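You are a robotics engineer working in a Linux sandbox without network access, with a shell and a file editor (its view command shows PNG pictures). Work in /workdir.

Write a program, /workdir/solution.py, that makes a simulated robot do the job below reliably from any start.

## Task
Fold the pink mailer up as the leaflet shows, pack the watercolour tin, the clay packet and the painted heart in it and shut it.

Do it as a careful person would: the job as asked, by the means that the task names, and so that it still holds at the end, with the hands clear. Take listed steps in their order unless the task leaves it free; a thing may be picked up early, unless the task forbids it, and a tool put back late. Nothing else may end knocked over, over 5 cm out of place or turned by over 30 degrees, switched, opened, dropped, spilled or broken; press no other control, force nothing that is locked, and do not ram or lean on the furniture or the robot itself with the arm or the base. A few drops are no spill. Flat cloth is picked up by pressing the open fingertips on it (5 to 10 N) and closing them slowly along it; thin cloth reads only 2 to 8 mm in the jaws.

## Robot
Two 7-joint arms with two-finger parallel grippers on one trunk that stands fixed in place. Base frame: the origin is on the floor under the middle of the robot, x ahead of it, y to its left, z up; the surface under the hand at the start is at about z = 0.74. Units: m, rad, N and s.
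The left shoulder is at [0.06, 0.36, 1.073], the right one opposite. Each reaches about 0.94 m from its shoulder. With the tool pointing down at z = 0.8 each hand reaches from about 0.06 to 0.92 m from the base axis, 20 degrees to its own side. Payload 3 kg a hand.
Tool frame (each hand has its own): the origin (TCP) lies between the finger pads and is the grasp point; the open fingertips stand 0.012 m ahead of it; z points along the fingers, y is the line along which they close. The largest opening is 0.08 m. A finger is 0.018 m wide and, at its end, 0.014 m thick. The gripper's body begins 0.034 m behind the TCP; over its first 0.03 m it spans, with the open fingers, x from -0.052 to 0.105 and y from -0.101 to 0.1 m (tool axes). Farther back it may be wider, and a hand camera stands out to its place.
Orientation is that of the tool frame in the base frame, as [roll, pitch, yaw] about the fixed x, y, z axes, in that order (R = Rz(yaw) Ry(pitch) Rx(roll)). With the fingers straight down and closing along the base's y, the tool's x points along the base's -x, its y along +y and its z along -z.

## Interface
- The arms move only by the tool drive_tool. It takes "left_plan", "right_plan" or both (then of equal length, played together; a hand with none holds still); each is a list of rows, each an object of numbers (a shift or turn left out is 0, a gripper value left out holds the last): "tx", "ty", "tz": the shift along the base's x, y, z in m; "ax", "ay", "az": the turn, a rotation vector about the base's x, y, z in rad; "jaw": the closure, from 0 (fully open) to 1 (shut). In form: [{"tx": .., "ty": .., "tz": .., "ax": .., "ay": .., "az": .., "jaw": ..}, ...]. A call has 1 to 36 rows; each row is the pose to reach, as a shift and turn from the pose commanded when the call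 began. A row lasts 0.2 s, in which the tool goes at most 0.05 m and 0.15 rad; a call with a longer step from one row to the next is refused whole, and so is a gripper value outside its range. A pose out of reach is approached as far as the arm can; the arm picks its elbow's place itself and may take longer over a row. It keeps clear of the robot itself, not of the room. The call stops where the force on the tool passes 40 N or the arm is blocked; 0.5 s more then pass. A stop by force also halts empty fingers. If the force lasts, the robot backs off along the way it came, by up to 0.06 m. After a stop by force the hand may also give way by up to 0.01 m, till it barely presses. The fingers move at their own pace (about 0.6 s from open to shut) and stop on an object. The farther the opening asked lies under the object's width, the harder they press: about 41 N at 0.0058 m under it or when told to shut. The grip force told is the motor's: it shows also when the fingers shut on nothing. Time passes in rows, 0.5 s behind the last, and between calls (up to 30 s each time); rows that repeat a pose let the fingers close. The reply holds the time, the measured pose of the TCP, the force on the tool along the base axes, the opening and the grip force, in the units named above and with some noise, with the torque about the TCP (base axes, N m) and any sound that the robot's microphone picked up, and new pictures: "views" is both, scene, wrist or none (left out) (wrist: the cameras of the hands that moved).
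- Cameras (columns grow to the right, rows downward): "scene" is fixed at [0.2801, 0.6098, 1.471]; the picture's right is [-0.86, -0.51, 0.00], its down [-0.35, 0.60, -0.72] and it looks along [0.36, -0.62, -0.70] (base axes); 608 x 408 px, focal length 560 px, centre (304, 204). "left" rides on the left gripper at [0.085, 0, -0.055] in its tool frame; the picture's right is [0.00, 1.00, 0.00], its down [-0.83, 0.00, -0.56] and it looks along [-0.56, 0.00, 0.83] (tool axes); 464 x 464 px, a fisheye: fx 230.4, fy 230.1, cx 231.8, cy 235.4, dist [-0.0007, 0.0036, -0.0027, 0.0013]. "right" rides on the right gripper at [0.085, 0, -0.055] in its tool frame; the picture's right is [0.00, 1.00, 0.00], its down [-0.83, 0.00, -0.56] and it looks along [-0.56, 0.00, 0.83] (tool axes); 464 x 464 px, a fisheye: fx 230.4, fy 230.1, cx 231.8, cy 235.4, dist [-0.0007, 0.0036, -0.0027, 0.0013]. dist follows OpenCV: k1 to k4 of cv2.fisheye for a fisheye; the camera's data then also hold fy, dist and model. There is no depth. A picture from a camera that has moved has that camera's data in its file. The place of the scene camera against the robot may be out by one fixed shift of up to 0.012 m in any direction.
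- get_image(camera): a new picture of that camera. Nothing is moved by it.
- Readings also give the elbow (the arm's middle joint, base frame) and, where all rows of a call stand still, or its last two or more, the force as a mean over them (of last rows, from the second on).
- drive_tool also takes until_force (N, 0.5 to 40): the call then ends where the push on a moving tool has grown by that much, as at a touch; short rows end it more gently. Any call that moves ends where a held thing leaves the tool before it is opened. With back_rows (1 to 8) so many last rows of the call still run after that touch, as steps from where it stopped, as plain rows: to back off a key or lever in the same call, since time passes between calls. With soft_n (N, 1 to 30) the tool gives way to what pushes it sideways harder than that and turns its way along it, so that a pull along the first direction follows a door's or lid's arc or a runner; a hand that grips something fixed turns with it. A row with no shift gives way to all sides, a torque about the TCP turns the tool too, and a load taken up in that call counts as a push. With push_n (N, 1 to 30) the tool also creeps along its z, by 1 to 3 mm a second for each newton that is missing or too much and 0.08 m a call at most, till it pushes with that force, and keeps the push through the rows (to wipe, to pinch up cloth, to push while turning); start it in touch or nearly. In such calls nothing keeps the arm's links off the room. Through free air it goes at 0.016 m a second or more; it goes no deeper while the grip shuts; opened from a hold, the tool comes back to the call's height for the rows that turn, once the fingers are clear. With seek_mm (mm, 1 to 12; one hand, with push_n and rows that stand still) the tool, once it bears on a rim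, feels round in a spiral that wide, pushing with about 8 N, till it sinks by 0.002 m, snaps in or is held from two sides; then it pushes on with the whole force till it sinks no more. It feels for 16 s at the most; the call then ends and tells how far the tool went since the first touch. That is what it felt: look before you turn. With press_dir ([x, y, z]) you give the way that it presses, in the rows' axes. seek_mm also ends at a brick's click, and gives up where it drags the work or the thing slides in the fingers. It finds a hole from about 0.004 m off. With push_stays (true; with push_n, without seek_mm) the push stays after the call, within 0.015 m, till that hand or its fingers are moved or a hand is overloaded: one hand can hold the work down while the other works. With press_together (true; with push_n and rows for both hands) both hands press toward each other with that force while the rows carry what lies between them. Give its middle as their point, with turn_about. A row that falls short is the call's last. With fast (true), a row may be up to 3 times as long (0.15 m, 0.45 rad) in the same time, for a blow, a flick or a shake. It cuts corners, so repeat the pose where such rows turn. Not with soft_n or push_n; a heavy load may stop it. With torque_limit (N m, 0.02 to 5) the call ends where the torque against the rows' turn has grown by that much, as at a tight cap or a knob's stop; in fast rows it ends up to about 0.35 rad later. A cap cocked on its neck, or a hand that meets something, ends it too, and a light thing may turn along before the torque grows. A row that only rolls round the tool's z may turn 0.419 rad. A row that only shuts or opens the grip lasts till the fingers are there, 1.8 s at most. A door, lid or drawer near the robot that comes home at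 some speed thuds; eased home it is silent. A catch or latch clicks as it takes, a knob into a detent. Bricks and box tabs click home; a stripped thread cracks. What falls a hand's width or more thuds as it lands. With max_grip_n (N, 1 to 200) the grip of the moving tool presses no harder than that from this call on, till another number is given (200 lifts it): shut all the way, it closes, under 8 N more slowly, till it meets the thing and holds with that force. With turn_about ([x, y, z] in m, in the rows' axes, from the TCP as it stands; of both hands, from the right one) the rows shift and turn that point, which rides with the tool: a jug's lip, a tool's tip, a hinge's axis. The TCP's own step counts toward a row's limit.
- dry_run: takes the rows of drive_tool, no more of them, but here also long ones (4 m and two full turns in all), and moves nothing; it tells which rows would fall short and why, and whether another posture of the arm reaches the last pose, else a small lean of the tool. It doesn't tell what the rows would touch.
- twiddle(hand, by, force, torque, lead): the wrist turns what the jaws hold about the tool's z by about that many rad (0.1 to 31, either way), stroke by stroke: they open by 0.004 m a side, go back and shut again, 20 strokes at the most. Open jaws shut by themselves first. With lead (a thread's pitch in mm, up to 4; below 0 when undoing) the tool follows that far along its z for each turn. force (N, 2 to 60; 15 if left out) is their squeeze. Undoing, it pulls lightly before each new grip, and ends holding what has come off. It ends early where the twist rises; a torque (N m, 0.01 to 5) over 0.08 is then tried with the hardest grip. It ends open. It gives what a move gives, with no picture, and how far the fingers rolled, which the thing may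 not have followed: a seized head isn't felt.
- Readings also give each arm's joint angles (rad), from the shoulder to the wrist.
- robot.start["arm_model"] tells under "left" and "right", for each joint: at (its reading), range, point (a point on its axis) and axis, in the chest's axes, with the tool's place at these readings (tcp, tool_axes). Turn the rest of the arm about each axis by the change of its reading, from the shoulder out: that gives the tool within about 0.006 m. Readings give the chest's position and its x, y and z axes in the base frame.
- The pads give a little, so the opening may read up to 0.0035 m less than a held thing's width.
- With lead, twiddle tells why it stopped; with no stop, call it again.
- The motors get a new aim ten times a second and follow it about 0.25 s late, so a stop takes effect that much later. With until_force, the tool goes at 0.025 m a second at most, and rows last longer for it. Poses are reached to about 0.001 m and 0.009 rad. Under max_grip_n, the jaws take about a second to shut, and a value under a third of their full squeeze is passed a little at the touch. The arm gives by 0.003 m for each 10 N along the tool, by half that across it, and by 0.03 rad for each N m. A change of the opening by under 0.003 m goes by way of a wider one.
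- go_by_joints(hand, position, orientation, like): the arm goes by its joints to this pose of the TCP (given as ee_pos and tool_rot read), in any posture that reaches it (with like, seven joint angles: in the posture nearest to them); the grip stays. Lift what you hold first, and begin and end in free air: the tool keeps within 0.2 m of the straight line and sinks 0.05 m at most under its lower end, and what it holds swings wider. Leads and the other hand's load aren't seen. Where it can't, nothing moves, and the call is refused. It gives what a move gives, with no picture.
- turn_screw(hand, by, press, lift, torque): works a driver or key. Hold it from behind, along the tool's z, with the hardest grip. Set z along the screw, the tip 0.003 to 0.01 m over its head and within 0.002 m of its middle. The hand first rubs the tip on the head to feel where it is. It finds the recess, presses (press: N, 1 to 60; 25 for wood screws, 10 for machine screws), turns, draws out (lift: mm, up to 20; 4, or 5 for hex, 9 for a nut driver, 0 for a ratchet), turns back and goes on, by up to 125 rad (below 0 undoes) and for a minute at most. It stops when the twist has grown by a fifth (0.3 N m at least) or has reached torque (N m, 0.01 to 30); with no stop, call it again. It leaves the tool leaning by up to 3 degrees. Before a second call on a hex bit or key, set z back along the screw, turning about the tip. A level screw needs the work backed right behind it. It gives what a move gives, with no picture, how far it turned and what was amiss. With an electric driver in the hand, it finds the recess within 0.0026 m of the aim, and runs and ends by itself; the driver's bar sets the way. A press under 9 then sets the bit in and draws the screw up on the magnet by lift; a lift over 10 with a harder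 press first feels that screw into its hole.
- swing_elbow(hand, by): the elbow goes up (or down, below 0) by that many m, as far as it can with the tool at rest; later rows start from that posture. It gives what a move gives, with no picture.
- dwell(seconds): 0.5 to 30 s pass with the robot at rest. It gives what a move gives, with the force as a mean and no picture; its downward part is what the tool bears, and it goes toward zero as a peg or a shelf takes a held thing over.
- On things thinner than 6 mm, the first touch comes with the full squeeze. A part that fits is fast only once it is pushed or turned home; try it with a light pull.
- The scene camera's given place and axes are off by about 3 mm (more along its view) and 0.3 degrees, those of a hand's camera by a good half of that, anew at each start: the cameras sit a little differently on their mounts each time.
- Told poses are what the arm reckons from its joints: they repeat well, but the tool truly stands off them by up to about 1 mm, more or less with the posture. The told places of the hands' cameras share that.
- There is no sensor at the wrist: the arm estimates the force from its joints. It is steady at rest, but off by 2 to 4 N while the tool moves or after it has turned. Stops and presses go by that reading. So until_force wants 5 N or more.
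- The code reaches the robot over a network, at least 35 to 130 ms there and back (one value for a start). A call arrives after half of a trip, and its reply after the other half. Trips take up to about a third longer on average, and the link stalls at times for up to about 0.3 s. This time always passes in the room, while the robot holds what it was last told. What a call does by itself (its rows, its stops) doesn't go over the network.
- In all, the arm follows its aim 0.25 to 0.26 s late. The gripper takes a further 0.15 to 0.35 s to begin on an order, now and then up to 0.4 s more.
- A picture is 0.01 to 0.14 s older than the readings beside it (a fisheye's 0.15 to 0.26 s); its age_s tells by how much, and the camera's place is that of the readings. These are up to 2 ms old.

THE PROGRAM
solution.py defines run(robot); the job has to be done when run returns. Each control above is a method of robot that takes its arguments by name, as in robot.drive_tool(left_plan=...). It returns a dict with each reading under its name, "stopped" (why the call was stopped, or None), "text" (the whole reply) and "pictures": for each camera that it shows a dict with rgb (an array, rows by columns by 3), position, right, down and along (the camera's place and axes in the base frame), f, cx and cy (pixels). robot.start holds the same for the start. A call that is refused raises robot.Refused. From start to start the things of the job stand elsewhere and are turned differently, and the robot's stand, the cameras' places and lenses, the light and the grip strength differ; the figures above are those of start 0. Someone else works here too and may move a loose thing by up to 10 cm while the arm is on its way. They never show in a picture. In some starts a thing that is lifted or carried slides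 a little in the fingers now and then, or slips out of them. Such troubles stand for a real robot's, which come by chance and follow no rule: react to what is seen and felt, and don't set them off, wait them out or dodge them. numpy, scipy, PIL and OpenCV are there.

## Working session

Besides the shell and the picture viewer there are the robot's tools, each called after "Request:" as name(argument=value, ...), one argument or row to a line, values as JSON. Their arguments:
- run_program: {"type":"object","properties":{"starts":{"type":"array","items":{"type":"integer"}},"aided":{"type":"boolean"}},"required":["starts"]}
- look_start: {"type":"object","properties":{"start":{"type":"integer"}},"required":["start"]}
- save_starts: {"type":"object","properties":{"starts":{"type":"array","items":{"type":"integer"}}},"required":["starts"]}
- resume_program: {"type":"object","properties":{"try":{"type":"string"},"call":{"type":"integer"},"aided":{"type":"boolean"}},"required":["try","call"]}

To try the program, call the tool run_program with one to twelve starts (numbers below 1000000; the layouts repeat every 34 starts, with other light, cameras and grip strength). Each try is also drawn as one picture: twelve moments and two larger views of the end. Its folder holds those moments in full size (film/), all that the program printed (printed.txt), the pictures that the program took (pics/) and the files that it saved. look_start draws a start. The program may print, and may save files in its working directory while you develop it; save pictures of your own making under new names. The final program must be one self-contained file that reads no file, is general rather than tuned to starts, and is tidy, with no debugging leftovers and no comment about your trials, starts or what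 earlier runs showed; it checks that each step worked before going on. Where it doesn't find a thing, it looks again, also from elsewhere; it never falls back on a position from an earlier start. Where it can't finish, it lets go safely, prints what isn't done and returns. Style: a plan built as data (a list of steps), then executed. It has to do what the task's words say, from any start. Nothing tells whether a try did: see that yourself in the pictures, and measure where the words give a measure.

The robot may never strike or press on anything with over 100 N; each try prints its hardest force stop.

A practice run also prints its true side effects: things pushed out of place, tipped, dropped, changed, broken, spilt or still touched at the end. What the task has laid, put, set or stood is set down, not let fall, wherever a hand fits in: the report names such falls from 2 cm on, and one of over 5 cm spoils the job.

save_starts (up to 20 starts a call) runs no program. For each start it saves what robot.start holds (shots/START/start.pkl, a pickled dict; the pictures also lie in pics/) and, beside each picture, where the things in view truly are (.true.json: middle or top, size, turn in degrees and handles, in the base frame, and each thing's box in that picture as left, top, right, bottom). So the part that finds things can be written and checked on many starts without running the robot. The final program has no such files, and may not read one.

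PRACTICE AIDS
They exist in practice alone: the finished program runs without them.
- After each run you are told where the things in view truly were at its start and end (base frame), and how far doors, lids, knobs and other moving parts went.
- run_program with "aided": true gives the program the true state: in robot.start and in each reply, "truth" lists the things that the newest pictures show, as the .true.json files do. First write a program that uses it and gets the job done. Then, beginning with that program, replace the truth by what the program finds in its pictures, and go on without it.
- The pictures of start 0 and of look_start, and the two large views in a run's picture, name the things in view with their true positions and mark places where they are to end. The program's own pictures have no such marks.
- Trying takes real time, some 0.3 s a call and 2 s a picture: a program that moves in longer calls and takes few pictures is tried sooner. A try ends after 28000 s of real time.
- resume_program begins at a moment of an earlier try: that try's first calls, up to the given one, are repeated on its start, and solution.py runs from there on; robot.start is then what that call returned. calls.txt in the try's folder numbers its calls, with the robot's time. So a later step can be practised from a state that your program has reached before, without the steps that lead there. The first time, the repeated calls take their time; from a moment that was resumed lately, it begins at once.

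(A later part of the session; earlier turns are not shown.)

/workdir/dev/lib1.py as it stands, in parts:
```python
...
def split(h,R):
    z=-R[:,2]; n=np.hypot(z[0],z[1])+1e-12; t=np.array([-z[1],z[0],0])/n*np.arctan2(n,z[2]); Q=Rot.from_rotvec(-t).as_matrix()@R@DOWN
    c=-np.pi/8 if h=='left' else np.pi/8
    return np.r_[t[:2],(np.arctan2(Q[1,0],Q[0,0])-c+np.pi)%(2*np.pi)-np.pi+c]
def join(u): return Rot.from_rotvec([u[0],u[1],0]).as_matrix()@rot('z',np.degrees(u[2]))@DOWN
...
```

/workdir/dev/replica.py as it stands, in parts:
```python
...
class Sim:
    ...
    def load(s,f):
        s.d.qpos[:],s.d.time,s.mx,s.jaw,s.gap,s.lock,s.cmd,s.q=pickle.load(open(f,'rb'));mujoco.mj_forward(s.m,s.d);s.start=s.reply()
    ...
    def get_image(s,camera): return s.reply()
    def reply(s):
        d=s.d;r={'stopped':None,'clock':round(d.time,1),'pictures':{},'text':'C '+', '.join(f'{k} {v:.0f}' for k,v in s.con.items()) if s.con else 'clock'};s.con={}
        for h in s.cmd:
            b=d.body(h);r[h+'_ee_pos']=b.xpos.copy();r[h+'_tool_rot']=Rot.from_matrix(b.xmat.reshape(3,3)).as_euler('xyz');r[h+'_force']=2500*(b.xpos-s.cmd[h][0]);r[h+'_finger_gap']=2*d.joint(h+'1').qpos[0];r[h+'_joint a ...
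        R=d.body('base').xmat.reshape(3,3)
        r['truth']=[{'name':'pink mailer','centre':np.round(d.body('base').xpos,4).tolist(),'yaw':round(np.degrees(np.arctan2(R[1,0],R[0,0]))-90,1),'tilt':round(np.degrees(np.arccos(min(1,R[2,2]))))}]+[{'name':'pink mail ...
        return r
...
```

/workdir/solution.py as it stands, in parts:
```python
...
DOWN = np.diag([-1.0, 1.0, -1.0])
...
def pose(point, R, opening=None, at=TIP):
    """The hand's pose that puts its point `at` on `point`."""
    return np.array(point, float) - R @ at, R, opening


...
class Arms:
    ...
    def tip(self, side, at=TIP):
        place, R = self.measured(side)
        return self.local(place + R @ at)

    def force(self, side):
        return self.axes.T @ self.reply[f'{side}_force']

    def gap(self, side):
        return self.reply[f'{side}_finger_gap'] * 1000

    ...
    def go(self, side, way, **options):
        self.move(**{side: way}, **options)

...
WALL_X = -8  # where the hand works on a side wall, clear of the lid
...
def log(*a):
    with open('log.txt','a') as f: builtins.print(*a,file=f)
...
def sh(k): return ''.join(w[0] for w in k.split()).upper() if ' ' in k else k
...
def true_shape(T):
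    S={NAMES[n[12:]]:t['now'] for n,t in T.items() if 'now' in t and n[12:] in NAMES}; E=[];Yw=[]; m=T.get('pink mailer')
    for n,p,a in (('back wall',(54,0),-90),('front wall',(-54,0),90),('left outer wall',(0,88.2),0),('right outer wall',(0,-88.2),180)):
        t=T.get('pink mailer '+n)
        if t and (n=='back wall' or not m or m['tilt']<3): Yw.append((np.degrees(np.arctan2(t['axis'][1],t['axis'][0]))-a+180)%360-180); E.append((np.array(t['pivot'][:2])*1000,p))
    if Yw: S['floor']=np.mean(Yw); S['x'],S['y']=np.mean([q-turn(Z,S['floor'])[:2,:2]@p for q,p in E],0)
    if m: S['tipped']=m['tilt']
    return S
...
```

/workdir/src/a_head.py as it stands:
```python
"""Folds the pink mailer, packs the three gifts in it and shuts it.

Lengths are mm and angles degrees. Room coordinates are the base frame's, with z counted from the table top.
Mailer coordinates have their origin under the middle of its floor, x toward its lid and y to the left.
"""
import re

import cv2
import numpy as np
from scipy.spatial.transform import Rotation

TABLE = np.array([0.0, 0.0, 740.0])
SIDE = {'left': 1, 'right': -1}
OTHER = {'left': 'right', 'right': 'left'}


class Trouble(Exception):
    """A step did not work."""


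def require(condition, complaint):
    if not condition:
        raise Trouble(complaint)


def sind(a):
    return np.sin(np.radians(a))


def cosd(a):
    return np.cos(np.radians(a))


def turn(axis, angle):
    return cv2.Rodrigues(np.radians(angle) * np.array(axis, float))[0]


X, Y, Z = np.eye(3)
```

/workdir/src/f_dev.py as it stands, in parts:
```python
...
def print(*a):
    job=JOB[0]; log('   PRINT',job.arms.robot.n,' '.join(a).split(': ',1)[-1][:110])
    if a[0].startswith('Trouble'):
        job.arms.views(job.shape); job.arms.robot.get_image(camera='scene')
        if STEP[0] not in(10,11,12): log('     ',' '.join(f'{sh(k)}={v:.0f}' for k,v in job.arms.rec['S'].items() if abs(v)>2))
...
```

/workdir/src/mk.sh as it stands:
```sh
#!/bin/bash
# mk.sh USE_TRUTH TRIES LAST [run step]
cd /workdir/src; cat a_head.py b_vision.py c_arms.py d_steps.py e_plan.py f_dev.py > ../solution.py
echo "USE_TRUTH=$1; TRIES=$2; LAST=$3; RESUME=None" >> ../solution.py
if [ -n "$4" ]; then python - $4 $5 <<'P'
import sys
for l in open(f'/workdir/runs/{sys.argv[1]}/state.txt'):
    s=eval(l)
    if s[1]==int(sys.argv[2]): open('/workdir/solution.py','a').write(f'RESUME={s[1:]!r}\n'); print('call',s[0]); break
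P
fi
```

```bash
cd /workdir; ls runs | tail -14; cat runs/051_start107/log.txt | tail -40; awk '$1>=129&&$1<=165' runs/051_start107/q.txt | sed 's/ Q .*//'
```

```text
049_start124
050_start124
051_start107
051_start123
051_start124
051_start127
051_start128
051_start129
051_start130
051_start131
051_start132
051_start133
051_start134
051_start135
0 find the blank and the gifts call=1 t=1.1
   tin=0.87 e3
   heart=0.95 e2
1 slide the blank to the table's edge call=19 t=20.1
   fit q=0.91 1s x=609.2(+0.9) y=107.0(+0.2) floor=1.4(-0.4) 
   fit q=0.99 1s x=565.9(-0.1) y=117.9(+0.9) floor=-0.2(-0.2) 
2 start the front and back creases call=31 t=45.1
   fit q=0.88 0s x=564.8(+0.3) y=117.1(+0.6) floor=0.6(-0.5) tipped=0/0 front=43 back=24
3 raise the front wall call=53 t=87.5
   fit q=0.91 0s x=567.3 y=116.4 floor=-0.2 tipped=24/24 front=83/82
4 raise the back wall call=67 t=121.4
   fit q=0.83 0s x=567.1(+0.1) y=117.4(+1.2) floor=-0.3(-0.3) tipped=-0/0 back=78
5 fold the left ears in call=81 t=161.2
   fit q=0.94 0s x=567.3(+0.3) y=116.9(+0.7) floor=-0.5(-0.5) 
6 fold the right ears in call=105 t=209.7
   fit q=0.94 0s x=568.4(+0.4) y=116.5(+0.3) floor=-0.3(-0.3) 
7 fold and lock the right wall call=130 t=259.5
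   PRINT 158 the tabs did not click home
      RI=120 RO=90 RFE=90 RT=60 RBE=90 front=85 back=91 lid=2 x=569 y=116
   MOVED 169 pink mailer [-23. -30.  53.]
   fit q=0.15 2s x=568.4 y=116.5 floor=-0.3 tipped=-0/74 front=79/83 back=74 RFE=78/81 RBE=72/74 RO=0/51 RT=0/32 RI=0/72
   fit q=0.28 2s x=568.4 y=116.5 floor=-0.3 tipped=-0/74 front=79/83 back=74 RFE=78/81 RBE=72/74 RO=0/51 RT=0/32 RI=0/72
   fit q=0.27 2s x=568.4 y=116.5 floor=-0.3 tipped=-0/74 front=79/83 back=74 RFE=78/81 RBE=72/74 RO=0/51 RT=0/32 RI=0/72
   PRINT 179 the mailer is not to be seen as it should be
      RFE=81 RT=32 LFE=75 RO=51 RI=72 front=83 RBE=74 LBE=73 tipped=74
   fit q=0.19 2s x=568.4 y=116.5 floor=-0.3 tipped=-0/74 front=79/83 back=74 RFE=78/81 RBE=72/74 RO=0/51 RT=0/32 RI=0/72
   fit q=0.30 2s x=568.4 y=116.5 floor=-0.3 tipped=-0/74 front=79/83 back=74 RFE=78/81 RBE=72/74 RO=0/51 RT=0/32 RI=0/72
   fit q=0.23 1s x=568.4 y=116.5 floor=-0.3 tipped=-0/74 front=79/83 back=74 RFE=78/81 RBE=72/74 RO=0/51 RT=0/32 RI=0/72
   PRINT 198 the mailer is not to be seen as it should be
      RFE=81 RT=32 RO=51 LFE=75 RI=72 front=83 RBE=74 LBE=73 tipped=74
   fit q=0.18 2s x=568.4 y=116.5 floor=-0.3 tipped=-0/74 front=79/83 back=74 RFE=78/81 RBE=72/74 RO=0/51 RT=0/32 RI=0/72
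   fit q=0.30 2s x=568.4 y=116.5 floor=-0.3 tipped=-0/74 front=79/83 back=74 RFE=78/81 RBE=72/74 RO=0/51 RT=0/32 RI=0/72
   fit q=0.25 2s x=568.4 y=116.5 floor=-0.3 tipped=-0/74 front=79/83 back=74 RFE=78/81 RBE=72/74 RO=0/51 RT=0/32 RI=0/72
   PRINT 219 the mailer is not to be seen as it should be
      RFE=81 RT=32 RO=51 LFE=75 RI=72 front=83 RBE=74 LBE=73 tipped=74
   PRINT 226 fold and lock the right wall; fold and lock the left wall; bring the box within reach of both hands; pack the 
END 410.8
131 raise_side:830 t=263.2 [491.8 177.1 121. ] F[0 1 0] g35.5 | [ 566.7 -116.8  141.3] F[1 0 1] g0.0
132 raise_side:831 t=266.4 [503.9 176.4  55.9] F[0 1 0] g35.5 | [ 559.5 -131.1   70.9] F[1 1 1] g0.0
133 raise_side:832 t=268.3 [504.6 177.   56.3] F[ 0  1 -1] g2.7 | [ 559.5 -131.3   71. ] F[1 1 2] g0.0
134 raise_side:834 t=271.5 [512.1 184.3  63. ] F[-1  0  0] g2.7 | [ 559.3 -129.9   23.3] F[1 0 2] g0.0
135 raise_side:836 t=272.7 [512.2 184.3  62.9] F[0 0 0] g2.7 | [ 559.2 -102.    23.5] F[1 0 1] g0.0
136 raise_side:837 t=274.3 [512.2 177.4  57. ] F[0 1 1] g2.7 | [ 559.5 -102.4   23.5] F[0 0 2] g0.0
137 raise_side:838 t=277.1 [512.2 177.2  57. ] F[1 1 1] g2.7 | [560.  -15.  109.1] F[0 0 2] g0.0
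138 raise_side:839 t=281.7 [511.9 177.   57.1] F[-1  2  1] g2.7 | [ 559.7 -117.3   68.4] F[1 0 0] g0.0
139 raise_side:840 t=285.0 [512.4 177.3  56.9] F[-1  2  2] g2.7 | [559.1 -16.4  73.1] F[ 2 -2  1] g73.7
140 raise_side:842 t=287.4 [512.4 177.5  56.9] F[-1  2  4] g2.7 | [559.7  24.9  77.2] F[ 1 -2  2] g58.0
141 raise_side:843 t=288.4 [512.4 177.4  56.9] F[-1  2  2] g2.7 | [559.5  37.7  68.3] F[ 2 -2 -1] g62.2
142 release_front_wall:903 t=291.4 [501.7 177.4 121.5] F[-1  0  0] g35.7 | [559.4  38.1  68.3] F[ 2 -1  1] g62.0
143 fold_side:895 t=294.0 [679.8 171.3 203.7] F[-1  1  1] g80.0 | [559.7  37.7  68.7] F[1 0 1] g62.2
144 fold_side:896 t=297.6 [576.5 171.4 215.5] F[0 0 0] g80.0 | [559.7  37.7  68. ] F[2 0 0] g62.2
145 lock_side:861 t=300.1 [576.6 171.3 215.5] F[-1  0  0] g80.0 | [560.2  39.3  47.5] F[0 1 2] g31.0
146 lock_side:863 t=301.3 [576.5 171.4 215.5] F[-1  0  1] g80.0 | [560.2  37.6  41.4] F[0 2 6] g21.3
147 lock_side:865 t=303.0 [576.6 171.4 215.5] F[-1  0  2] g80.0 | [560.   31.8  39.8] F[1 0 0] g14.5
148 lock_side:867 t=304.8 [576.6 171.4 215.3] F[0 0 1] g80.0 | [560.5  31.3  39. ] F[1 0 1] g8.5
149 lock_side:870 t=307.4 [576.4 171.3 215.6] F[-1  1  0] g80.0 | [561.   31.5  35. ] F[-1 -1 12] g9.0
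150 lock_side:873 t=308.9 [576.7 171.4 215.5] F[0 1 0] g80.0 | [559.7  32.2  38.8] F[0 1 0] g9.0
151 lock_side:865 t=310.1 [576.6 171.4 215.4] F[0 1 1] g80.0 | [559.7  32.4  39.6] F[0 1 0] g11.8
152 lock_side:867 t=311.9 [576.6 171.2 215.4] F[0 1 0] g80.0 | [560.7  31.   39.1] F[2 0 1] g8.8
153 lock_side:870 t=314.5 [576.4 171.3 215.6] F[0 1 0] g80.0 | [560.5  32.3  34.9] F[-2 -1 14] g9.0
154 lock_side:873 t=315.9 [576.6 171.4 215.5] F[0 1 0] g80.0 | [559.8  31.7  39.1] F[0 1 1] g9.0
155 lock_side:865 t=317.3 [576.6 171.4 215.4] F[0 0 0] g80.0 | [559.6  31.9  39.5] F[0 2 0] g12.0
156 lock_side:867 t=319.2 [576.6 171.2 215.4] F[1 1 0] g80.0 | [560.7  31.1  39.2] F[1 0 3] g8.8
157 lock_side:870 t=321.8 [576.2 171.3 215.8] F[1 1 0] g80.0 | [560.3  32.4  39. ] F[-7 -6 22] g8.8
158 lock_side:873 t=323.2 [576.6 171.3 215.4] F[1 1 0] g80.0 | [559.4  32.3  38.8] F[0 1 2] g8.8
159 views:552 t=324.3 [576.6 171.3 215.4] F[0 1 1] g80.0 | [559.4  32.3  38.8] F[0 1 2] g8.8
163 put_back:526 t=326.4 [576.6 171.3 215.4] F[0 1 0] g80.0 | [559.5  32.3  38.8] F[0 1 2] g8.8
164 withdraw:535 t=329.0 [576.3 200.  278.7] F[0 1 0] g80.0 | [559.4  32.3  38.8] F[0 0 2] g8.8
165 withdraw:535 t=332.8 [576.2 200.  279.3] F[0 1 0] g80.0 | [559.5  31.2 182.5] F[1 1 0] g23.2
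```

```bash
cd /workdir; for d in runs/051_start1{07,23,24,27,28,29,30,31,32,33,34,35} runs/043_* runs/042_*; do echo $d; grep -E "lock_side:(8[67][0-9]|[0-9]+)" $d/q.txt | sed 's/ Q .*//' | awk '{print}' > /tmp/x; python - <<P
import re
L=open('/tmp/x').read().strip().split('\n')
out=[]
first=None
for l in L:
    if not l: continue
    m=re.match(r'(\d+) lock_side:(\d+) t=\S+ \[(.*?)\] F\[(.*?)\] g(\S+) \| \[(.*?)\] F\[(.*?)\] g(\S+)',l)
    n,ln=int(m[1]),int(m[2])
    if first is None: first=ln; k=0
    if ln==first: k+=1; out.append('\n   ')
    p,F,g=(m[6],m[7],m[8]) if k==1 else (m[3],m[4],m[5])
    if ln-first>=4: out.append(f"{ln-first}:z{float(p.split()[2]):.0f},F{F.split()[2]},g{g}")
print(' '.join(out)[1:])
P
done 2>&1 | cut -c1-260 | head -120
```

```text
runs/051_start107
    4:z40,F0,g14.5 6:z39,F1,g8.5 9:z35,F12,g9.0 12:z39,F0,g9.0 4:z40,F0,g11.8 6:z39,F1,g8.8 9:z35,F14,g9.0 12:z39,F1,g9.0 4:z40,F0,g12.0 6:z39,F3,g8.8 9:z39,F22,g8.8 12:z39,F2,g8.8
runs/051_start123
    4:z40,F-1,g15.4 6:z40,F1,g9.0 9:z33,F9,g9.5 14:z33,F16,g9.5 15:z32,F22,g9.5 16:z141,F-2,g40.5 
    4:z40,F1,g15.4 6:z40,F6,g9.0 9:z32,F12,g9.5 14:z32,F21,g9.5 15:z31,F28,g9.5 16:z142,F-1,g40.5
runs/051_start124
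    4:z40,F0,g15.4 6:z40,F4,g9.0 9:z32,F6,g9.5 14:z32,F15,g9.5 15:z31,F23,g9.8 16:z142,F-2,g39.8 
    4:z40,F3,g12.9 6:z39,F1,g9.0 9:z33,F10,g9.5 14:z32,F22,g9.5 15:z32,F27,g9.5 16:z142,F-2,g39.5
runs/051_start127
    4:z41,F3,g14.3 6:z41,F3,g9.0 9:z34,F6,g9.5 14:z33,F13,g9.5 15:z32,F20,g9.5 16:z142,F-1,g40.5 
    4:z39,F-2,g12.8 6:z39,F2,g2.6 9:z32,F9,g3.1 12:z36,F-5,g3.1 4:z39,F-1,g13.1 6:z39,F0,g2.6 9:z32,F8,g3.1 12:z37,F-6,g3.1 4:z39,F0,g13.3 6:z39,F0,g2.6 9:z33,F10,g3.1 12:z36,F0,g3.1 
    4:z41,F1,g16.0 6:z41,F4,g9.2 9:z34,F8,g9.5 14:z32,F18,g9.5 15:z32,F25,g9.5 16:z143,F0,g40.5
runs/051_start128
    4:z41,F4,g14.4 6:z41,F5,g8.8 9:z34,F10,g9.5 14:z33,F18,g9.5 15:z32,F26,g9.5 16:z142,F0,g39.5 
    4:z40,F1,g14.5 6:z40,F1,g9.0 9:z32,F12,g9.5 14:z32,F24,g9.5 15:z31,F25,g9.5 16:z142,F-1,g40.5
runs/051_start129
    4:z40,F3,g15.1 6:z40,F8,g8.9 9:z34,F13,g9.5 14:z33,F21,g9.5 15:z32,F28,g9.7 16:z142,F0,g39.7 
    4:z40,F4,g14.3 6:z40,F4,g8.9 9:z33,F12,g9.5 14:z32,F23,g9.5 15:z32,F27,g9.5 16:z142,F-1,g40.5
runs/051_start130
    4:z40,F1,g13.3 6:z40,F2,g9.0 9:z33,F11,g9.4 14:z33,F20,g9.4 15:z32,F25,g9.4 16:z142,F-2,g39.6 
    4:z40,F0,g14.8 6:z41,F6,g9.0 9:z33,F10,g9.4 14:z32,F21,g9.4 15:z32,F29,g9.4 16:z142,F0,g39.6
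runs/051_start131
    4:z41,F3,g16.0 6:z41,F6,g9.0 9:z33,F11,g9.6 14:z32,F20,g9.6 15:z32,F24,g9.6 16:z142,F1,g39.4 
    4:z40,F0,g16.6 6:z41,F5,g9.0 9:z33,F9,g9.6 14:z32,F21,g9.6 15:z32,F28,g9.6 16:z142,F-1,g40.6
runs/051_start132
    4:z41,F4,g14.3 6:z41,F5,g8.8 9:z33,F8,g9.5 14:z33,F14,g9.5 15:z32,F23,g9.5 16:z142,F0,g39.4 
    4:z40,F4,g15.0 6:z41,F4,g9.2 9:z33,F11,g9.5 14:z32,F19,g9.5 15:z32,F29,g9.5 16:z143,F-1,g40.5
runs/051_start133
    4:z40,F1,g16.1 6:z41,F5,g13.6 6:z41,F5,g9.3 9:z33,F9,g9.6 14:z33,F21,g9.6 15:z32,F28,g9.6 16:z142,F1,g39.4 
    4:z41,F3,g15.2 6:z42,F5,g13.0 6:z41,F8,g9.3 9:z33,F11,g9.6 14:z32,F23,g9.6 15:z32,F28,g9.6 16:z143,F0,g40.6
runs/051_start134
    4:z41,F2,g16.0 6:z41,F5,g9.0 9:z33,F9,g9.5 14:z33,F19,g9.5 15:z32,F24,g9.7 16:z142,F-1,g39.8 
    4:z42,F3,g17.3 6:z42,F7,g9.2 9:z32,F7,g9.5 14:z32,F18,g9.5 15:z31,F28,g9.5 16:z143,F-1,g40.5
runs/051_start135
    4:z40,F4,g13.6 6:z40,F6,g8.8 9:z33,F11,g9.5 14:z33,F20,g9.5 15:z32,F25,g9.5 16:z141,F2,g39.4 
    4:z40,F4,g15.3 6:z40,F4,g9.0 9:z33,F11,g9.5 14:z32,F23,g9.5 15:z32,F24,g9.5 16:z142,F0,g39.4
runs/043_start112
    4:z40,F0,g15.5 6:z40,F4,g9.0 9:z33,F8,g9.5 14:z32,F16,g9.5 15:z31,F24,g9.7 16:z142,F-1,g39.7 
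    4:z39,F0,g14.5 6:z40,F6,g9.0 9:z33,F10,g9.5 14:z32,F20,g9.5 15:z31,F28,g9.5 16:z141,F2,g40.5
runs/043_start116
    4:z40,F3,g15.4 6:z40,F5,g9.0 9:z33,F8,g9.6 14:z32,F20,g9.6 15:z32,F24,g9.6 16:z142,F0,g39.4 
    4:z40,F0,g14.7 6:z40,F1,g9.0 9:z32,F8,g9.6 14:z32,F20,g9.6 15:z31,F27,g9.6 16:z142,F-1,g39.4
runs/043_start117
    4:z40,F2,g13.4 6:z40,F6,g8.9 9:z33,F9,g9.5 14:z33,F18,g9.5 15:z32,F26,g9.5 16:z142,F0,g40.6 
    4:z41,F2,g13.0 6:z41,F4,g9.0 9:z33,F9,g9.5 14:z32,F22,g9.5 15:z32,F27,g9.5 16:z142,F1,g39.5
runs/043_start118
    4:z40,F1,g15.8 6:z40,F4,g9.1 9:z32,F7,g9.6 14:z32,F17,g9.6 15:z31,F24,g9.8 16:z142,F0,g39.8 
    4:z40,F2,g18.0 6:z41,F6,g15.6 6:z41,F6,g9.1 9:z33,F11,g9.6 14:z32,F24,g9.6 15:z32,F28,g9.6 16:z141,F1,g40.6
runs/043_start119
    4:z40,F4,g14.4 6:z40,F5,g8.9 9:z33,F10,g9.6 14:z33,F19,g9.6 15:z32,F24,g9.6 16:z141,F0,g39.6 
    4:z41,F3,g14.4 6:z41,F5,g9.1 9:z33,F9,g9.6 14:z33,F21,g9.6 15:z32,F29,g9.6 16:z142,F0,g40.6
runs/043_start120
    4:z41,F4,g16.8 6:z41,F4,g14.0 6:z41,F6,g9.1 9:z33,F9,g9.5 14:z32,F18,g9.5 15:z31,F25,g10.1 16:z142,F2,g39.9 
    4:z40,F5,g15.7 6:z40,F7,g14.0 6:z40,F4,g9.5 9:z32,F10,g9.5 14:z32,F24,g9.5 15:z32,F28,g9.5 16:z142,F0,g39.5
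runs/043_start121
    4:z40,F0,g15.4 6:z40,F2,g9.0 9:z33,F10,g9.6 14:z33,F19,g9.6 15:z32,F24,g9.6 16:z142,F-1,g39.7 
    4:z42,F0,g15.9 6:z40,F4,g9.0 9:z33,F10,g9.6 14:z32,F18,g9.6 15:z31,F28,g9.6 16:z142,F1,g40.6
runs/043_start122
    4:z40,F1,g18.2 6:z41,F3,g9.2 9:z32,F6,g9.6 14:z32,F15,g9.6 15:z32,F24,g9.6 16:z142,F-1,g39.6 
    4:z40,F-2,g16.5 6:z41,F3,g9.2 9:z33,F8,g9.6 14:z32,F19,g9.6 15:z32,F26,g9.6 16:z142,F-1,g39.6
runs/043_start123
    4:z40,F0,g15.0 6:z40,F3,g9.0 9:z33,F9,g9.5 14:z32,F18,g9.5 15:z32,F23,g9.7 16:z142,F-3,g39.6 
    4:z41,F0,g15.2 6:z40,F0,g9.0 9:z33,F7,g9.5 14:z32,F19,g9.5 15:z31,F26,g9.5 16:z142,F-3,g40.5
runs/043_start124
    4:z40,F0,g12.9 6:z39,F-1,g0.0 9:z30,F2,g0.0 12:z39,F-1,g0.0 4:z40,F0,g12.6 6:z39,F0,g0.0 9:z29,F0,g0.0 12:z39,F0,g0.0 4:z40,F1,g12.9 6:z39,F0,g0.0 9:z29,F1,g0.0 12:z39,F-1,g0.0 
    4:z216,F-1,g79.8 6:z216,F-1,g79.8 9:z216,F-1,g79.8 12:z216,F0,g79.8 4:z216,F0,g79.8 6:z216,F0,g79.8 9:z216,F0,g79.8 12:z216,F0,g79.8 4:z216,F0,g79.8 6:z216,F0,g79.8 9:z216,F0,g79.8 12:z216,F0,g79.8 
    4:z215,F-1,g79.8 6:z215,F-1,g79.8 9:z215,F-1,g79.8 12:z215,F-1,g79.8 4:z215,F-1,g79.8 6:z215,F-1,g79.8 9:z215,F-1,g79.8 12:z215,F-1,g79.8 4:z215,F-1,g79.8 6:z215,F1,g79.8 9:z215,F1,g79.8 12:z215,F1,g79.8
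runs/043_start125
    4:z39,F0,g12.6 6:z39,F3,g9.0 9:z34,F8,g9.4 14:z32,F16,g9.4 15:z32,F24,g9.7 16:z142,F0,g39.6 
    4:z40,F-2,g27.7 6:z40,F2,g9.0 9:z33,F8,g9.4 14:z32,F19,g9.4 15:z32,F28,g9.4 16:z142,F2,g39.6
runs/043_start126
    4:z41,F5,g15.0 6:z41,F6,g9.0 9:z33,F10,g9.5 14:z32,F21,g9.5 15:z32,F24,g9.5 16:z142,F0,g39.5 
    4:z40,F4,g15.0 6:z41,F4,g9.0 9:z33,F11,g9.5 14:z32,F23,g9.5 15:z32,F26,g9.5 16:z141,F0,g40.5
runs/042_start101

runs/042_start102

runs/042_start103

runs/042_start106

runs/042_start109

runs/042_start110

runs/042_start111

runs/042_start112

runs/042_start113

runs/042_start114

runs/042_start115

runs/042_start116
```

```bash
cd /workdir; ls runs/051_start107/pics | tail -60 | head -30; cat dev/off.py
```

```text
193_left.json
193_left.png
194_right.json
194_right.png
195_scene.json
195_scene.png
202_left.json
202_left.png
203_right.json
203_right.png
207_left.json
207_left.png
208_right.json
208_right.png
212_left.json
212_left.png
213_right.json
213_right.png
215_left.json
215_left.png
216_right.json
216_right.png
217_scene.json
217_scene.png
223_left.json
223_left.png
224_right.json
224_right.png
227_left.json
227_left.png
import pickle,glob,sys,time
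for f in('a_head','b_vision','c_arms','d_steps','e_plan'): exec(open(f'/workdir/src/{f}.py').read())
np.set_printoptions(precision=1,suppress=True,linewidth=200)
def recs(run): return [pickle.load(open(f,'rb')) for f in sorted(glob.glob(f'{run}/v*.pkl'))]
def vw(r,shape=None): return [View(s,p,shape or r['shape'],r['balls']) for s,p in r['pics'].items()]
def draw(v,shape,col=(0,255,0),im=None,k=1.5):
    if im is None:
        im=v.picture['rgb'][...,::-1].copy(); im[v.clear<.5]=im[v.clear<.5]*.75; im=cv2.resize(im,None,fx=k,fy=k,interpolation=cv2.INTER_CUBIC)
    for p in v.outline(shape): cv2.polylines(im,[np.int32(((p+.5)*k-.5)*16)],True,col,1,cv2.LINE_AA,4)
    return im
def err(e,S): return np.array([e[k]-S.get(k,np.nan) for k in('x','y','floor')])
def calib(R):
    V=sum((vw(r) for r in R[1:4]),[]); return refine(V,R[1]['shape'],{**PLACE_SPREAD,**MOUNT_SPREAD})
def show(ims,cols):
    ims=[i[::-1,::-1] for i in ims]
    while len(ims)%cols: ims.append(ims[0]*0)
    cv2.imwrite('/workdir/pics/z.png',np.vstack([np.hstack(ims[i:i+cols]) for i in range(0,len(ims),cols)]))
def refit(r,M=None):
    job=Job.__new__(Job); job.arms=Arms.__new__(Arms); job.shape={**r['shape'],**(M or {})}; q=job.fit(vw(r,job.shape),r['expected']); return job.shape,q
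```

```bash
cd /workdir; src/mk.sh 0 1 7 051_start107 7; cat >> solution.py <<'P'
def PRE(job):
    arms=job.arms; side='right'; s=-1
    def astride(z, opening=0):
        return pose([WALL_X, s * 84.7, z], DOWN, opening)
    def st(tag):
        T=arms.robot.get_image(camera='scene')['truth']; S=true_shape({t['name']:t for t in T})
        log(tag,'clicks',arms.clicks,'gap',round(arms.gap(side),1),arms.force(side),arms.tip(side),{sh(k):round(float(v),1) for k,v in S.items() if k.startswith('right') or k in('front','back','x','y','floor')})
    st('start')
    arms.go(side,[astride(17,12)]*4,pace=1.5); st('open12')
    arms.go(side,[astride(12,12)]*2,pace=1.5); st('hard')
    arms.go(side,[astride(23,12)]*2,pace=1.5); st('light')
    arms.go(side,[astride(14,12)]*2,pace=1.5); st('hard')
    raise SystemExit
P
```

```text
call 130
```

Request:
resume_program(
  try="051_start107",
  call=149,
  aided=true,
)

```text
start 107: the program ran to its end; ended at 318 s after 10 calls; force stops 0; side effects: gift box flap is still touched; gift box right side is still touched; gift box right roll is still touched; picture: runs/052_start107/film.png
truly, at the start (base frame, m): pink mailer middle [0.608, 0.107, 0.741], turned -88.0 degrees; watercolour tin middle [0.735, -0.303, 0.754], turned -81.0 degrees; pink mailer inside top [0.612, 0.107, 0.743], turned -88.0 degrees; clay packet middle [0.65, -0.31, 0.754], turned -90.0 degrees; painted heart middle [0.565, -0.317, 0.754], turned -75.0 degrees; pink mailer left outer wall middle [0.605, 0.227, 0.741], turned to -0.0 degrees (shut 90.0, open 0.0); pink mailer left back ear middle [0.689, 0.218, 0.741], turned to 0.0 degrees (shut 90.0, open 0.0); pink mailer back wall middle [0.694, 0.109, 0.741],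 turned to -0.0 degrees (shut 90.0, open 0.0); pink mailer left wall top middle [0.604, 0.262, 0.741], turned to 0.0 degrees (shut 90.0, open 0.0); pink mailer left front ear middle [0.521, 0.213, 0.741], turned to -0.0 degrees (shut 90.0, open 0.0); pink mailer front wall middle [0.523, 0.104, 0.741], turned to 0.0 degrees (shut 90.0, open 0.0); pink mailer left inner wall middle [0.603, 0.296, 0.741], turned to 0.0 degrees (shut 90.0, open 0.0); gift board middle [0.65, -0.31, 0.743], turned -85.0 degrees; pink mailer left lid wing middle [0.775, 0.212, 0.741], turned to 0.0 degrees (shut 90.0, open 0.0); pink mailer lid middle [0.778, 0.112, 0.741], turned to -0.0 degrees (shut 90.0, open 0.0); pink mailer right back ear middle [0.696, 0.001, 0.741], turned to 0.0 degrees (shut 90.0, open 0.0)
truly, at the end (base frame, m): pink mailer middle [0.57, 0.116, 0.741], turned -90.0 degrees; watercolour tin middle [0.735, -0.303, 0.754], turned -81.0 degrees; pink mailer inside top [0.574, 0.116, 0.743], turned -90.0 degrees; clay packet middle [0.65, -0.31, 0.754], turned -90.0 degrees; painted heart middle [0.565, -0.317, 0.754], turned -75.0 degrees; pink mailer right inner wall middle [0.57, 0.036, 0.776], turned to 107.7 degrees (shut 90.0, open 0.0); pink mailer right outer wall middle [0.57, 0.028, 0.773], turned to 90.4 degrees (shut 90.0, open 0.0); pink mailer right front ear middle [0.538, 0.031, 0.774], turned to 90.0 degrees (shut 90.0, open 0.0); pink mailer right wall top middle [0.57, 0.031, 0.806], turned to 69.5 degrees (shut 90.0, open 0.0); pink mailer right back ear middle [0.6, 0.031, 0.771], turned to 90.0 degrees (shut 90.0, open 0.0); pink mailer tuck flap middle [0.615, 0.116, 0.937], turned to 1.3 degrees (shut 90.0, open 0.0); pink mailer front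 wall middle [0.514, 0.116, 0.773], turned to 85.0 degrees (shut 90.0, open 0.0); pink mailer right lid wing middle [0.62, 0.016, 0.857], turned to -0.2 degrees (shut 90.0, open 0.0); pink mailer back wall middle [0.624, 0.116, 0.773], turned to 91.0 degrees (shut 90.0, open 0.0); pink mailer left lid wing middle [0.62, 0.216, 0.857], turned to 0.1 degrees (shut 90.0, open 0.0); pink mailer lid middle [0.62, 0.116, 0.857], turned to 2.3 degrees (shut 90.0, open 0.0)
truly, parts that move: pink mailer left outer wall turns from 90 (shut) to 0 (open) degrees: -0 at the start, -0.1 to 5.6 on the way, 0.6 at the end; pink mailer left back ear turns from 90 (shut) to 0 (open) degrees: 0 at the start, -1.3 to 125.8 on the way, 73.8 at the end; pink mailer back wall turns from 90 (shut) to 0 (open) degrees: -0 at the start, -0 to 91 on the way, 91 at the end; pink mailer left wall top turns from 90 (shut) to 0 (open) degrees: 0 at the start, -0.5 to 0.6 on the way, 0.6 at the end; pink mailer left front ear turns from 90 (shut) to 0 (open) degrees: -0 at the start, -6.2 to 128.6 on the way, 75.4 at the end; pink mailer front wall turns from 90 (shut) to 0 (open) degrees: 0 at the start, 0 to 139.1 on the way, 85 at the end; pink mailer left inner wall turns from 90 (shut) to 0 (open) degrees: 0 at the start, 0 to 0.6 on the way, 0.4 at the end; pink mailer left lid wing turns from 90 (shut) to 0 (open) degrees: 0 at the start, 0 to 0.1 on the way, 0.1 at the end
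```

```bash
cd /workdir; cat runs/052*/log.txt
```

```text
start clicks 0 gap 9.0 [-1.2 -0.6 12.6] [ -7.  -84.9  23.1] {'RO': 90.4, 'RI': 119.0, 'RFE': 90.0, 'RT': 60.6, 'RBE': 90.0, 'front': 85.0, 'RW': -0.2, 'back': 90.9, 'floor': 0.0, 'x': 570.0, 'y': 115.7}
open12 clicks 0 gap 12.0 [-3.1 -5.3 21.8] [ -6.7 -83.5  22.2] {'RI': 107.9, 'RO': 90.4, 'RFE': 90.0, 'RT': 69.4, 'RBE': 90.0, 'front': 85.0, 'RW': -0.2, 'back': 90.9, 'floor': 0.0, 'x': 570.0, 'y': 115.7}
hard clicks 0 gap 12.3 [-4.5 -6.  31. ] [ -6.5 -83.2  22.1] {'RI': 107.7, 'RO': 90.4, 'RFE': 90.0, 'RT': 69.6, 'RBE': 90.0, 'front': 85.0, 'RW': -0.2, 'back': 90.9, 'floor': 0.0, 'x': 570.0, 'y': 116.1}
light clicks 0 gap 12.0 [ 1.2 -0.5 10.1] [ -6.6 -83.9  22.4] {'RO': 90.3, 'RI': 108.3, 'RFE': 89.8, 'RT': 68.9, 'RBE': 89.8, 'front': 85.0, 'RW': -0.2, 'back': 91.0, 'floor': 0.0, 'x': 570.0, 'y': 116.1}
hard clicks 0 gap 12.3 [-3.8 -4.1 27.2] [ -6.4 -83.3  22.1] {'RI': 107.7, 'RO': 90.4, 'RFE': 90.0, 'RT': 69.5, 'RBE': 90.0, 'front': 85.0, 'RW': -0.2, 'back': 91.0, 'floor': 0.0, 'x': 570.0, 'y': 116.1}
```

```bash
cd /workdir; grep -A1 -h "^7 fold" runs/051_*/log.txt | grep fit | cut -c1-170; python - <<'P'
import cv2,numpy as np,glob
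fs=sorted(glob.glob('runs/051_start107/pics/16[0-2]_*.png')); print(fs)
ims=[cv2.imread(f) for f in fs]
a=cv2.resize(ims[1],None,fx=2,fy=2,interpolation=cv2.INTER_CUBIC)
b=cv2.resize(ims[2][100:332,180:412],None,fx=4,fy=4,interpolation=cv2.INTER_CUBIC)
cv2.imwrite('pics/z.png',np.hstack([a,b]))
P
```

```text
[]Traceback (most recent call last):
  File "<stdin>", line 4, in <module>
IndexError: list index out of range
```

View /workdir/pics/z.png

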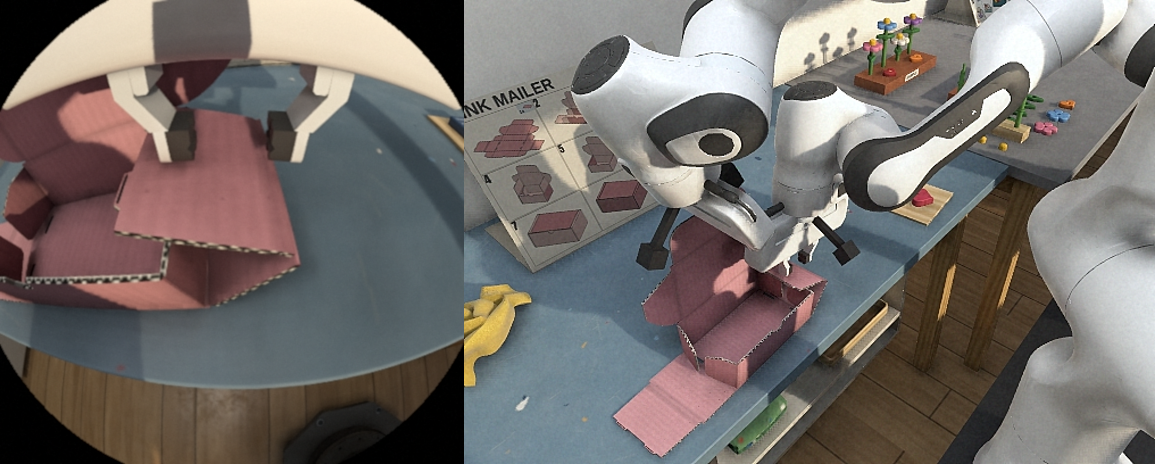

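```bash
cd /workdir; grep -A3 -h "^7 fold" runs/051_*/log.txt | grep fit | cut -c1-170; python - <<'P'
import cv2,numpy as np,glob,pickle
print(sorted(glob.glob('runs/051_start107/pics/1[56]*.png')))
r=pickle.load(open('runs/051_start107/v161.pkl','rb'))
a=cv2.resize(r['pics']['right']['rgb'][::-1,::-1,::-1],None,fx=2,fy=2,interpolation=cv2.INTER_CUBIC)
b=cv2.imread(sorted(glob.glob('runs/051_start107/pics/1*scene.png'))[0])
b=cv2.resize(b[100:332,180:412],None,fx=4,fy=4,interpolation=cv2.INTER_CUBIC)
cv2.imwrite('pics/z.png',np.hstack([a,b]))
P
```

```text
   fit q=0.98 1s x=519.0(-0.5) y=222.8(-0.7) floor=0.3(-0.2) front=85 back=90 RFE=89/89 RBE=85 RO=87/90 RT=91/89 RI=90/90
   fit q=0.98 1s x=497.7(-0.8) y=325.0(-0.5) floor=0.6(-0.0) front=85 back=90 RFE=89/89 RBE=85 RO=87/90 RT=91/88 RI=90/91
   fit q=0.96 2s x=569.5(-0.6) y=234.2(-0.0) floor=0.4(-0.2) front=85 back=91 RFE=89/89 RBE=84/90 RO=88/90 RT=91/88 RI=90/92
   fit q=0.97 1s x=521.8(-0.2) y=239.5(+0.5) floor=0.4(-0.1) front=85 back=90 RFE=89/89 RBE=85 RO=86/90 RT=91/88 RI=90/91
   fit q=0.94 1s x=499.8(+0.3) y=225.4(+0.9) floor=0.6(+0.0) front=85 back=90 RFE=89/89 RBE=82 RO=87/90 RT=91/88 RI=90/91
   fit q=0.95 1s x=523.2(-0.0) y=237.7(+0.5) floor=1.6(+0.4) front=84 back=91 RFE=88/89 RBE=84/90 RO=90/90 RT=91/88 RI=90/91
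   fit q=0.98 1s x=518.1(-0.4) y=195.4(-1.1) floor=0.1(-0.4) front=84 back=91 RFE=89/89 RBE=84 RO=89/90 RT=91/89 RI=90/91
   fit q=0.99 1s x=521.0(+1.5) y=305.3(+0.3) floor=0.1(-0.5) front=85 back=90 RFE=89/89 RBE=82 RO=88/90 RT=91/90 RI=90/90
   fit q=0.90 1s x=484.5(+1.0) y=126.8(+0.3) floor=0.8(+0.2) front=84 back=90 RFE=88/89 RBE=83 RO=86/90 RT=90/89 RI=90/90
   fit q=0.96 1s x=522.7(-0.3) y=160.0(-1.2) floor=-0.0(-0.0) front=85 back=90 RFE=89/89 RBE=83/90 RO=86/90 RT=91/89 RI=90/90
   fit q=0.99 1s x=567.3(+0.3) y=174.0(+1.5) floor=0.1(+0.1) front=84 back=91 RFE=89/89 RBE=85 RO=87/90 RT=91/89 RI=90/91
['runs/051_start107/pics/152_right.png', 'runs/051_start107/pics/158_left.png', 'runs/051_start107/pics/159_right.png']
```

View /workdir/pics/z.png

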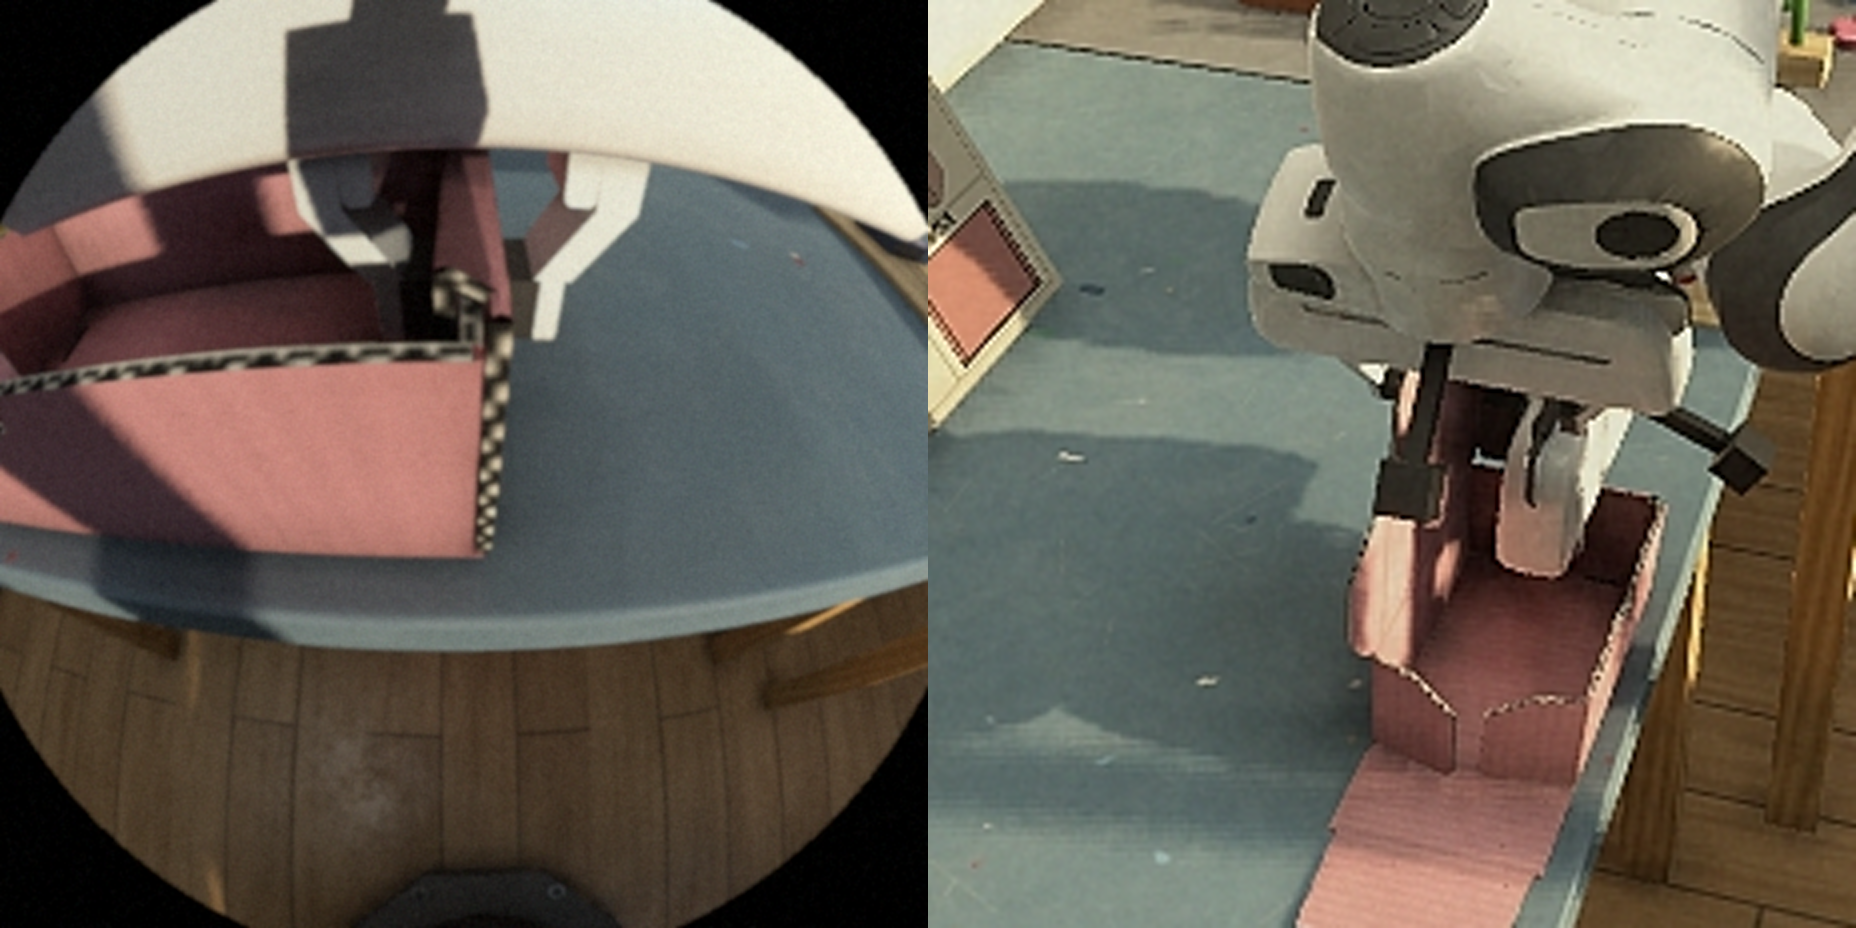

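```bash
cd /workdir; cat > dev/pre_lock.py <<'P'
def PRE(job):
    arms=job.arms; side='right'; s=-1
    def astride(z, opening=0):
        return pose([WALL_X, s * 84.7, z], DOWN, opening)
    def st(tag):
        T=arms.robot.get_image(camera='right')['truth']; S=true_shape({t['name']:t for t in T})
        log(tag,'clicks',arms.clicks,'gap',round(arms.gap(side),1),arms.reply['right_grasp_force'],arms.force(side),arms.tip(side),{sh(k):round(float(v),1) for k,v in S.items() if sh(k) in('RO','RT','RI')})
    st('start')
    EXP(arms,side,astride,st)
    raise SystemExit
P
src/mk.sh 0 1 7 051_start107 7; cat dev/pre_lock.py >> solution.py; cat >> solution.py <<'P'
def EXP(arms,side,astride,st):
    arms.go(side,[astride(20)]*2,pace=1.5,max_grip_n=5); st('20')
    arms.go(side,[astride(18)]*2,pace=1.5,max_grip_n=5); st('18')
    arms.go(side,[astride(16)]*2,pace=1.5,max_grip_n=5); st('16')
    arms.go(side,[astride(16)]*4,pace=1.5,max_grip_n=1); st('grip1')
P
```

```text
call 130
```

Request:
resume_program(
  try="051_start107",
  call=149,
  aided=true,
)

```text
start 107: the program ran to its end; ended at 314 s after 10 calls; force stops 0; side effects: gift box flap is still touched; gift box right side is still touched; gift box right roll is still touched; picture: runs/053_start107/film.png
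truly, at the start (base frame, m): pink mailer middle [0.608, 0.107, 0.741], turned -88.0 degrees; watercolour tin middle [0.735, -0.303, 0.754], turned -81.0 degrees; pink mailer inside top [0.612, 0.107, 0.743], turned -88.0 degrees; clay packet middle [0.65, -0.31, 0.754], turned -90.0 degrees; painted heart middle [0.565, -0.317, 0.754], turned -75.0 degrees; pink mailer left outer wall middle [0.605, 0.227, 0.741], turned to -0.0 degrees (shut 90.0, open 0.0); pink mailer left back ear middle [0.689, 0.218, 0.741], turned to 0.0 degrees (shut 90.0, open 0.0); pink mailer back wall middle [0.694, 0.109, 0.741], turned to -0.0 degrees (shut 90.0, open 0.0); pink mailer left wall top middle [0.604, 0.262, 0.741], turned to 0.0 degrees (shut 90.0, open 0.0); pink mailer left front ear middle [0.521, 0.213, 0.741], turned to -0.0 degrees (shut 90.0, open 0.0); pink mailer front wall middle [0.523, 0.104, 0.741], turned to 0.0 degrees (shut 90.0, open 0.0); pink mailer left inner wall middle [0.603, 0.296, 0.741], turned to 0.0 degrees (shut 90.0, open 0.0); gift board middle [0.65, -0.31, 0.743], turned -85.0 degrees; pink mailer left lid wing middle [0.775, 0.212, 0.741], turned to 0.0 degrees (shut 90.0, open 0.0); pink mailer lid middle [0.778, 0.112, 0.741], turned to -0.0 degrees (shut 90.0, open 0.0); pink mailer right back ear middle [0.696, 0.001, 0.741], turned to 0.0 degrees (shut 90.0, open 0.0)
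truly, at the end (base frame, m): pink mailer middle [0.572, 0.116, 0.742], turned -91.0 degrees; watercolour tin middle [0.735, -0.303, 0.754], turned -81.0 degrees; pink mailer inside top [0.576, 0.116, 0.743], turned -91.0 degrees; clay packet middle [0.65, -0.31, 0.754], turned -90.0 degrees; pink mailer right outer wall middle [0.57, 0.028, 0.773], turned to 89.7 degrees (shut 90.0, open 0.0); pink mailer right inner wall middle [0.571, 0.034, 0.775], turned to 99.9 degrees (shut 90.0, open 0.0); pink mailer right front ear middle [0.538, 0.032, 0.774], turned to 89.5 degrees (shut 90.0, open 0.0); pink mailer right wall top middle [0.57, 0.031, 0.805], turned to 80.4 degrees (shut 90.0, open 0.0); pink mailer right back ear middle [0.6, 0.031, 0.771], turned to 89.5 degrees (shut 90.0, open 0.0); pink mailer tuck flap middle [0.615, 0.115, 0.937], turned to 1.3 degrees (shut 90.0, open 0.0); pink mailer front wall middle [0.515, 0.117, 0.773], turned to 84.9 degrees (shut 90.0, open 0.0); pink mailer right lid wing middle [0.619, 0.015, 0.857], turned to -0.2 degrees (shut 90.0, open 0.0); pink mailer back wall middle [0.625, 0.116, 0.773], turned to 91.2 degrees (shut 90.0, open 0.0); pink mailer left lid wing middle [0.622, 0.216, 0.858], turned to 0.1 degrees (shut 90.0, open 0.0); pink mailer lid middle [0.621, 0.115, 0.857], turned to 2.6 degrees (shut 90.0, open 0.0); pink mailer left front ear middle [0.539, 0.208, 0.774], turned to 75.1 degrees (shut 90.0, open 0.0)
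truly, parts that move: pink mailer left outer wall turns from 90 (shut) to 0 (open) degrees: -0 at the start, -0 to -0 on the way, -0 at the end; pink mailer left back ear turns from 90 (shut) to 0 (open) degrees: 0 at the start, 0 to 0 on the way, 0 at the end; pink mailer back wall turns from 90 (shut) to 0 (open) degrees: -0 at the start, -0 to 91.2 on the way, 91.2 at the end; pink mailer left wall top turns from 90 (shut) to 0 (open) degrees: 0 at the start, 0 to 0 on the way, 0 at the end; pink mailer left front ear turns from 90 (shut) to 0 (open) degrees: -0 at the start, -0 to 75.1 on the way, 75.1 at the end; pink mailer front wall turns from 90 (shut) to 0 (open) degrees: 0 at the start, 0 to 85 on the way, 84.9 at the end; pink mailer left inner wall turns from 90 (shut) to 0 (open) degrees: 0 at the start, 0 to 0 on the way, 0 at the end; pink mailer left lid wing turns from 90 (shut) to 0 (open) degrees: 0 at the start, 0 to 0.1 on the way, 0.1 at the end
```

```bash
cd /workdir; cat runs/053*/log.txt; src/mk.sh 0 1 7 051_start107 7; cat dev/pre_lock.py >> solution.py; cat >> solution.py <<'P'
def EXP(arms,side,astride,st):
    arms.go(side,[astride(27,9.8)]*6,pace=1.5,max_grip_n=200); st('9.8')
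    arms.go(side,[astride(20,9.8)]*2,pace=1.5); st('20')
    arms.go(side,[astride(17,9.8)]*2,pace=1.5); st('17')
    arms.go(side,[astride(14,9.8)]*2,pace=1.5); st('14')
P
```

```text
start clicks 0 gap 9.0 5.1 [-1.2 -0.6 12.6] [ -7.  -84.9  23.1] {'RO': 90.4, 'RI': 119.0, 'RT': 60.6}
20 clicks 0 gap 9.0 6.1 [-1.4 -2.2 16.8] [ -6.7 -84.3  22.9] {'RO': 90.4, 'RI': 118.4, 'RT': 61.2}
18 clicks 0 gap 9.5 6.6 [-5.2 -4.1 22.6] [ -6.5 -84.5  22. ] {'RO': 90.0, 'RI': 109.7, 'RT': 70.2}
   !! 7 EXP 1340 ['heard: click, click']
16 clicks 2 gap 9.5 7.3 [-0.4 -2.9 18.4] [ -6.3 -84.2  20.9] {'RO': 89.7, 'RI': 100.1, 'RT': 80.2}
grip1 clicks 2 gap 9.7 3.5 [-1.6 -2.7 22.8] [ -6.2 -83.9  20.9] {'RO': 89.7, 'RI': 99.9, 'RT': 80.4}
call 130
```

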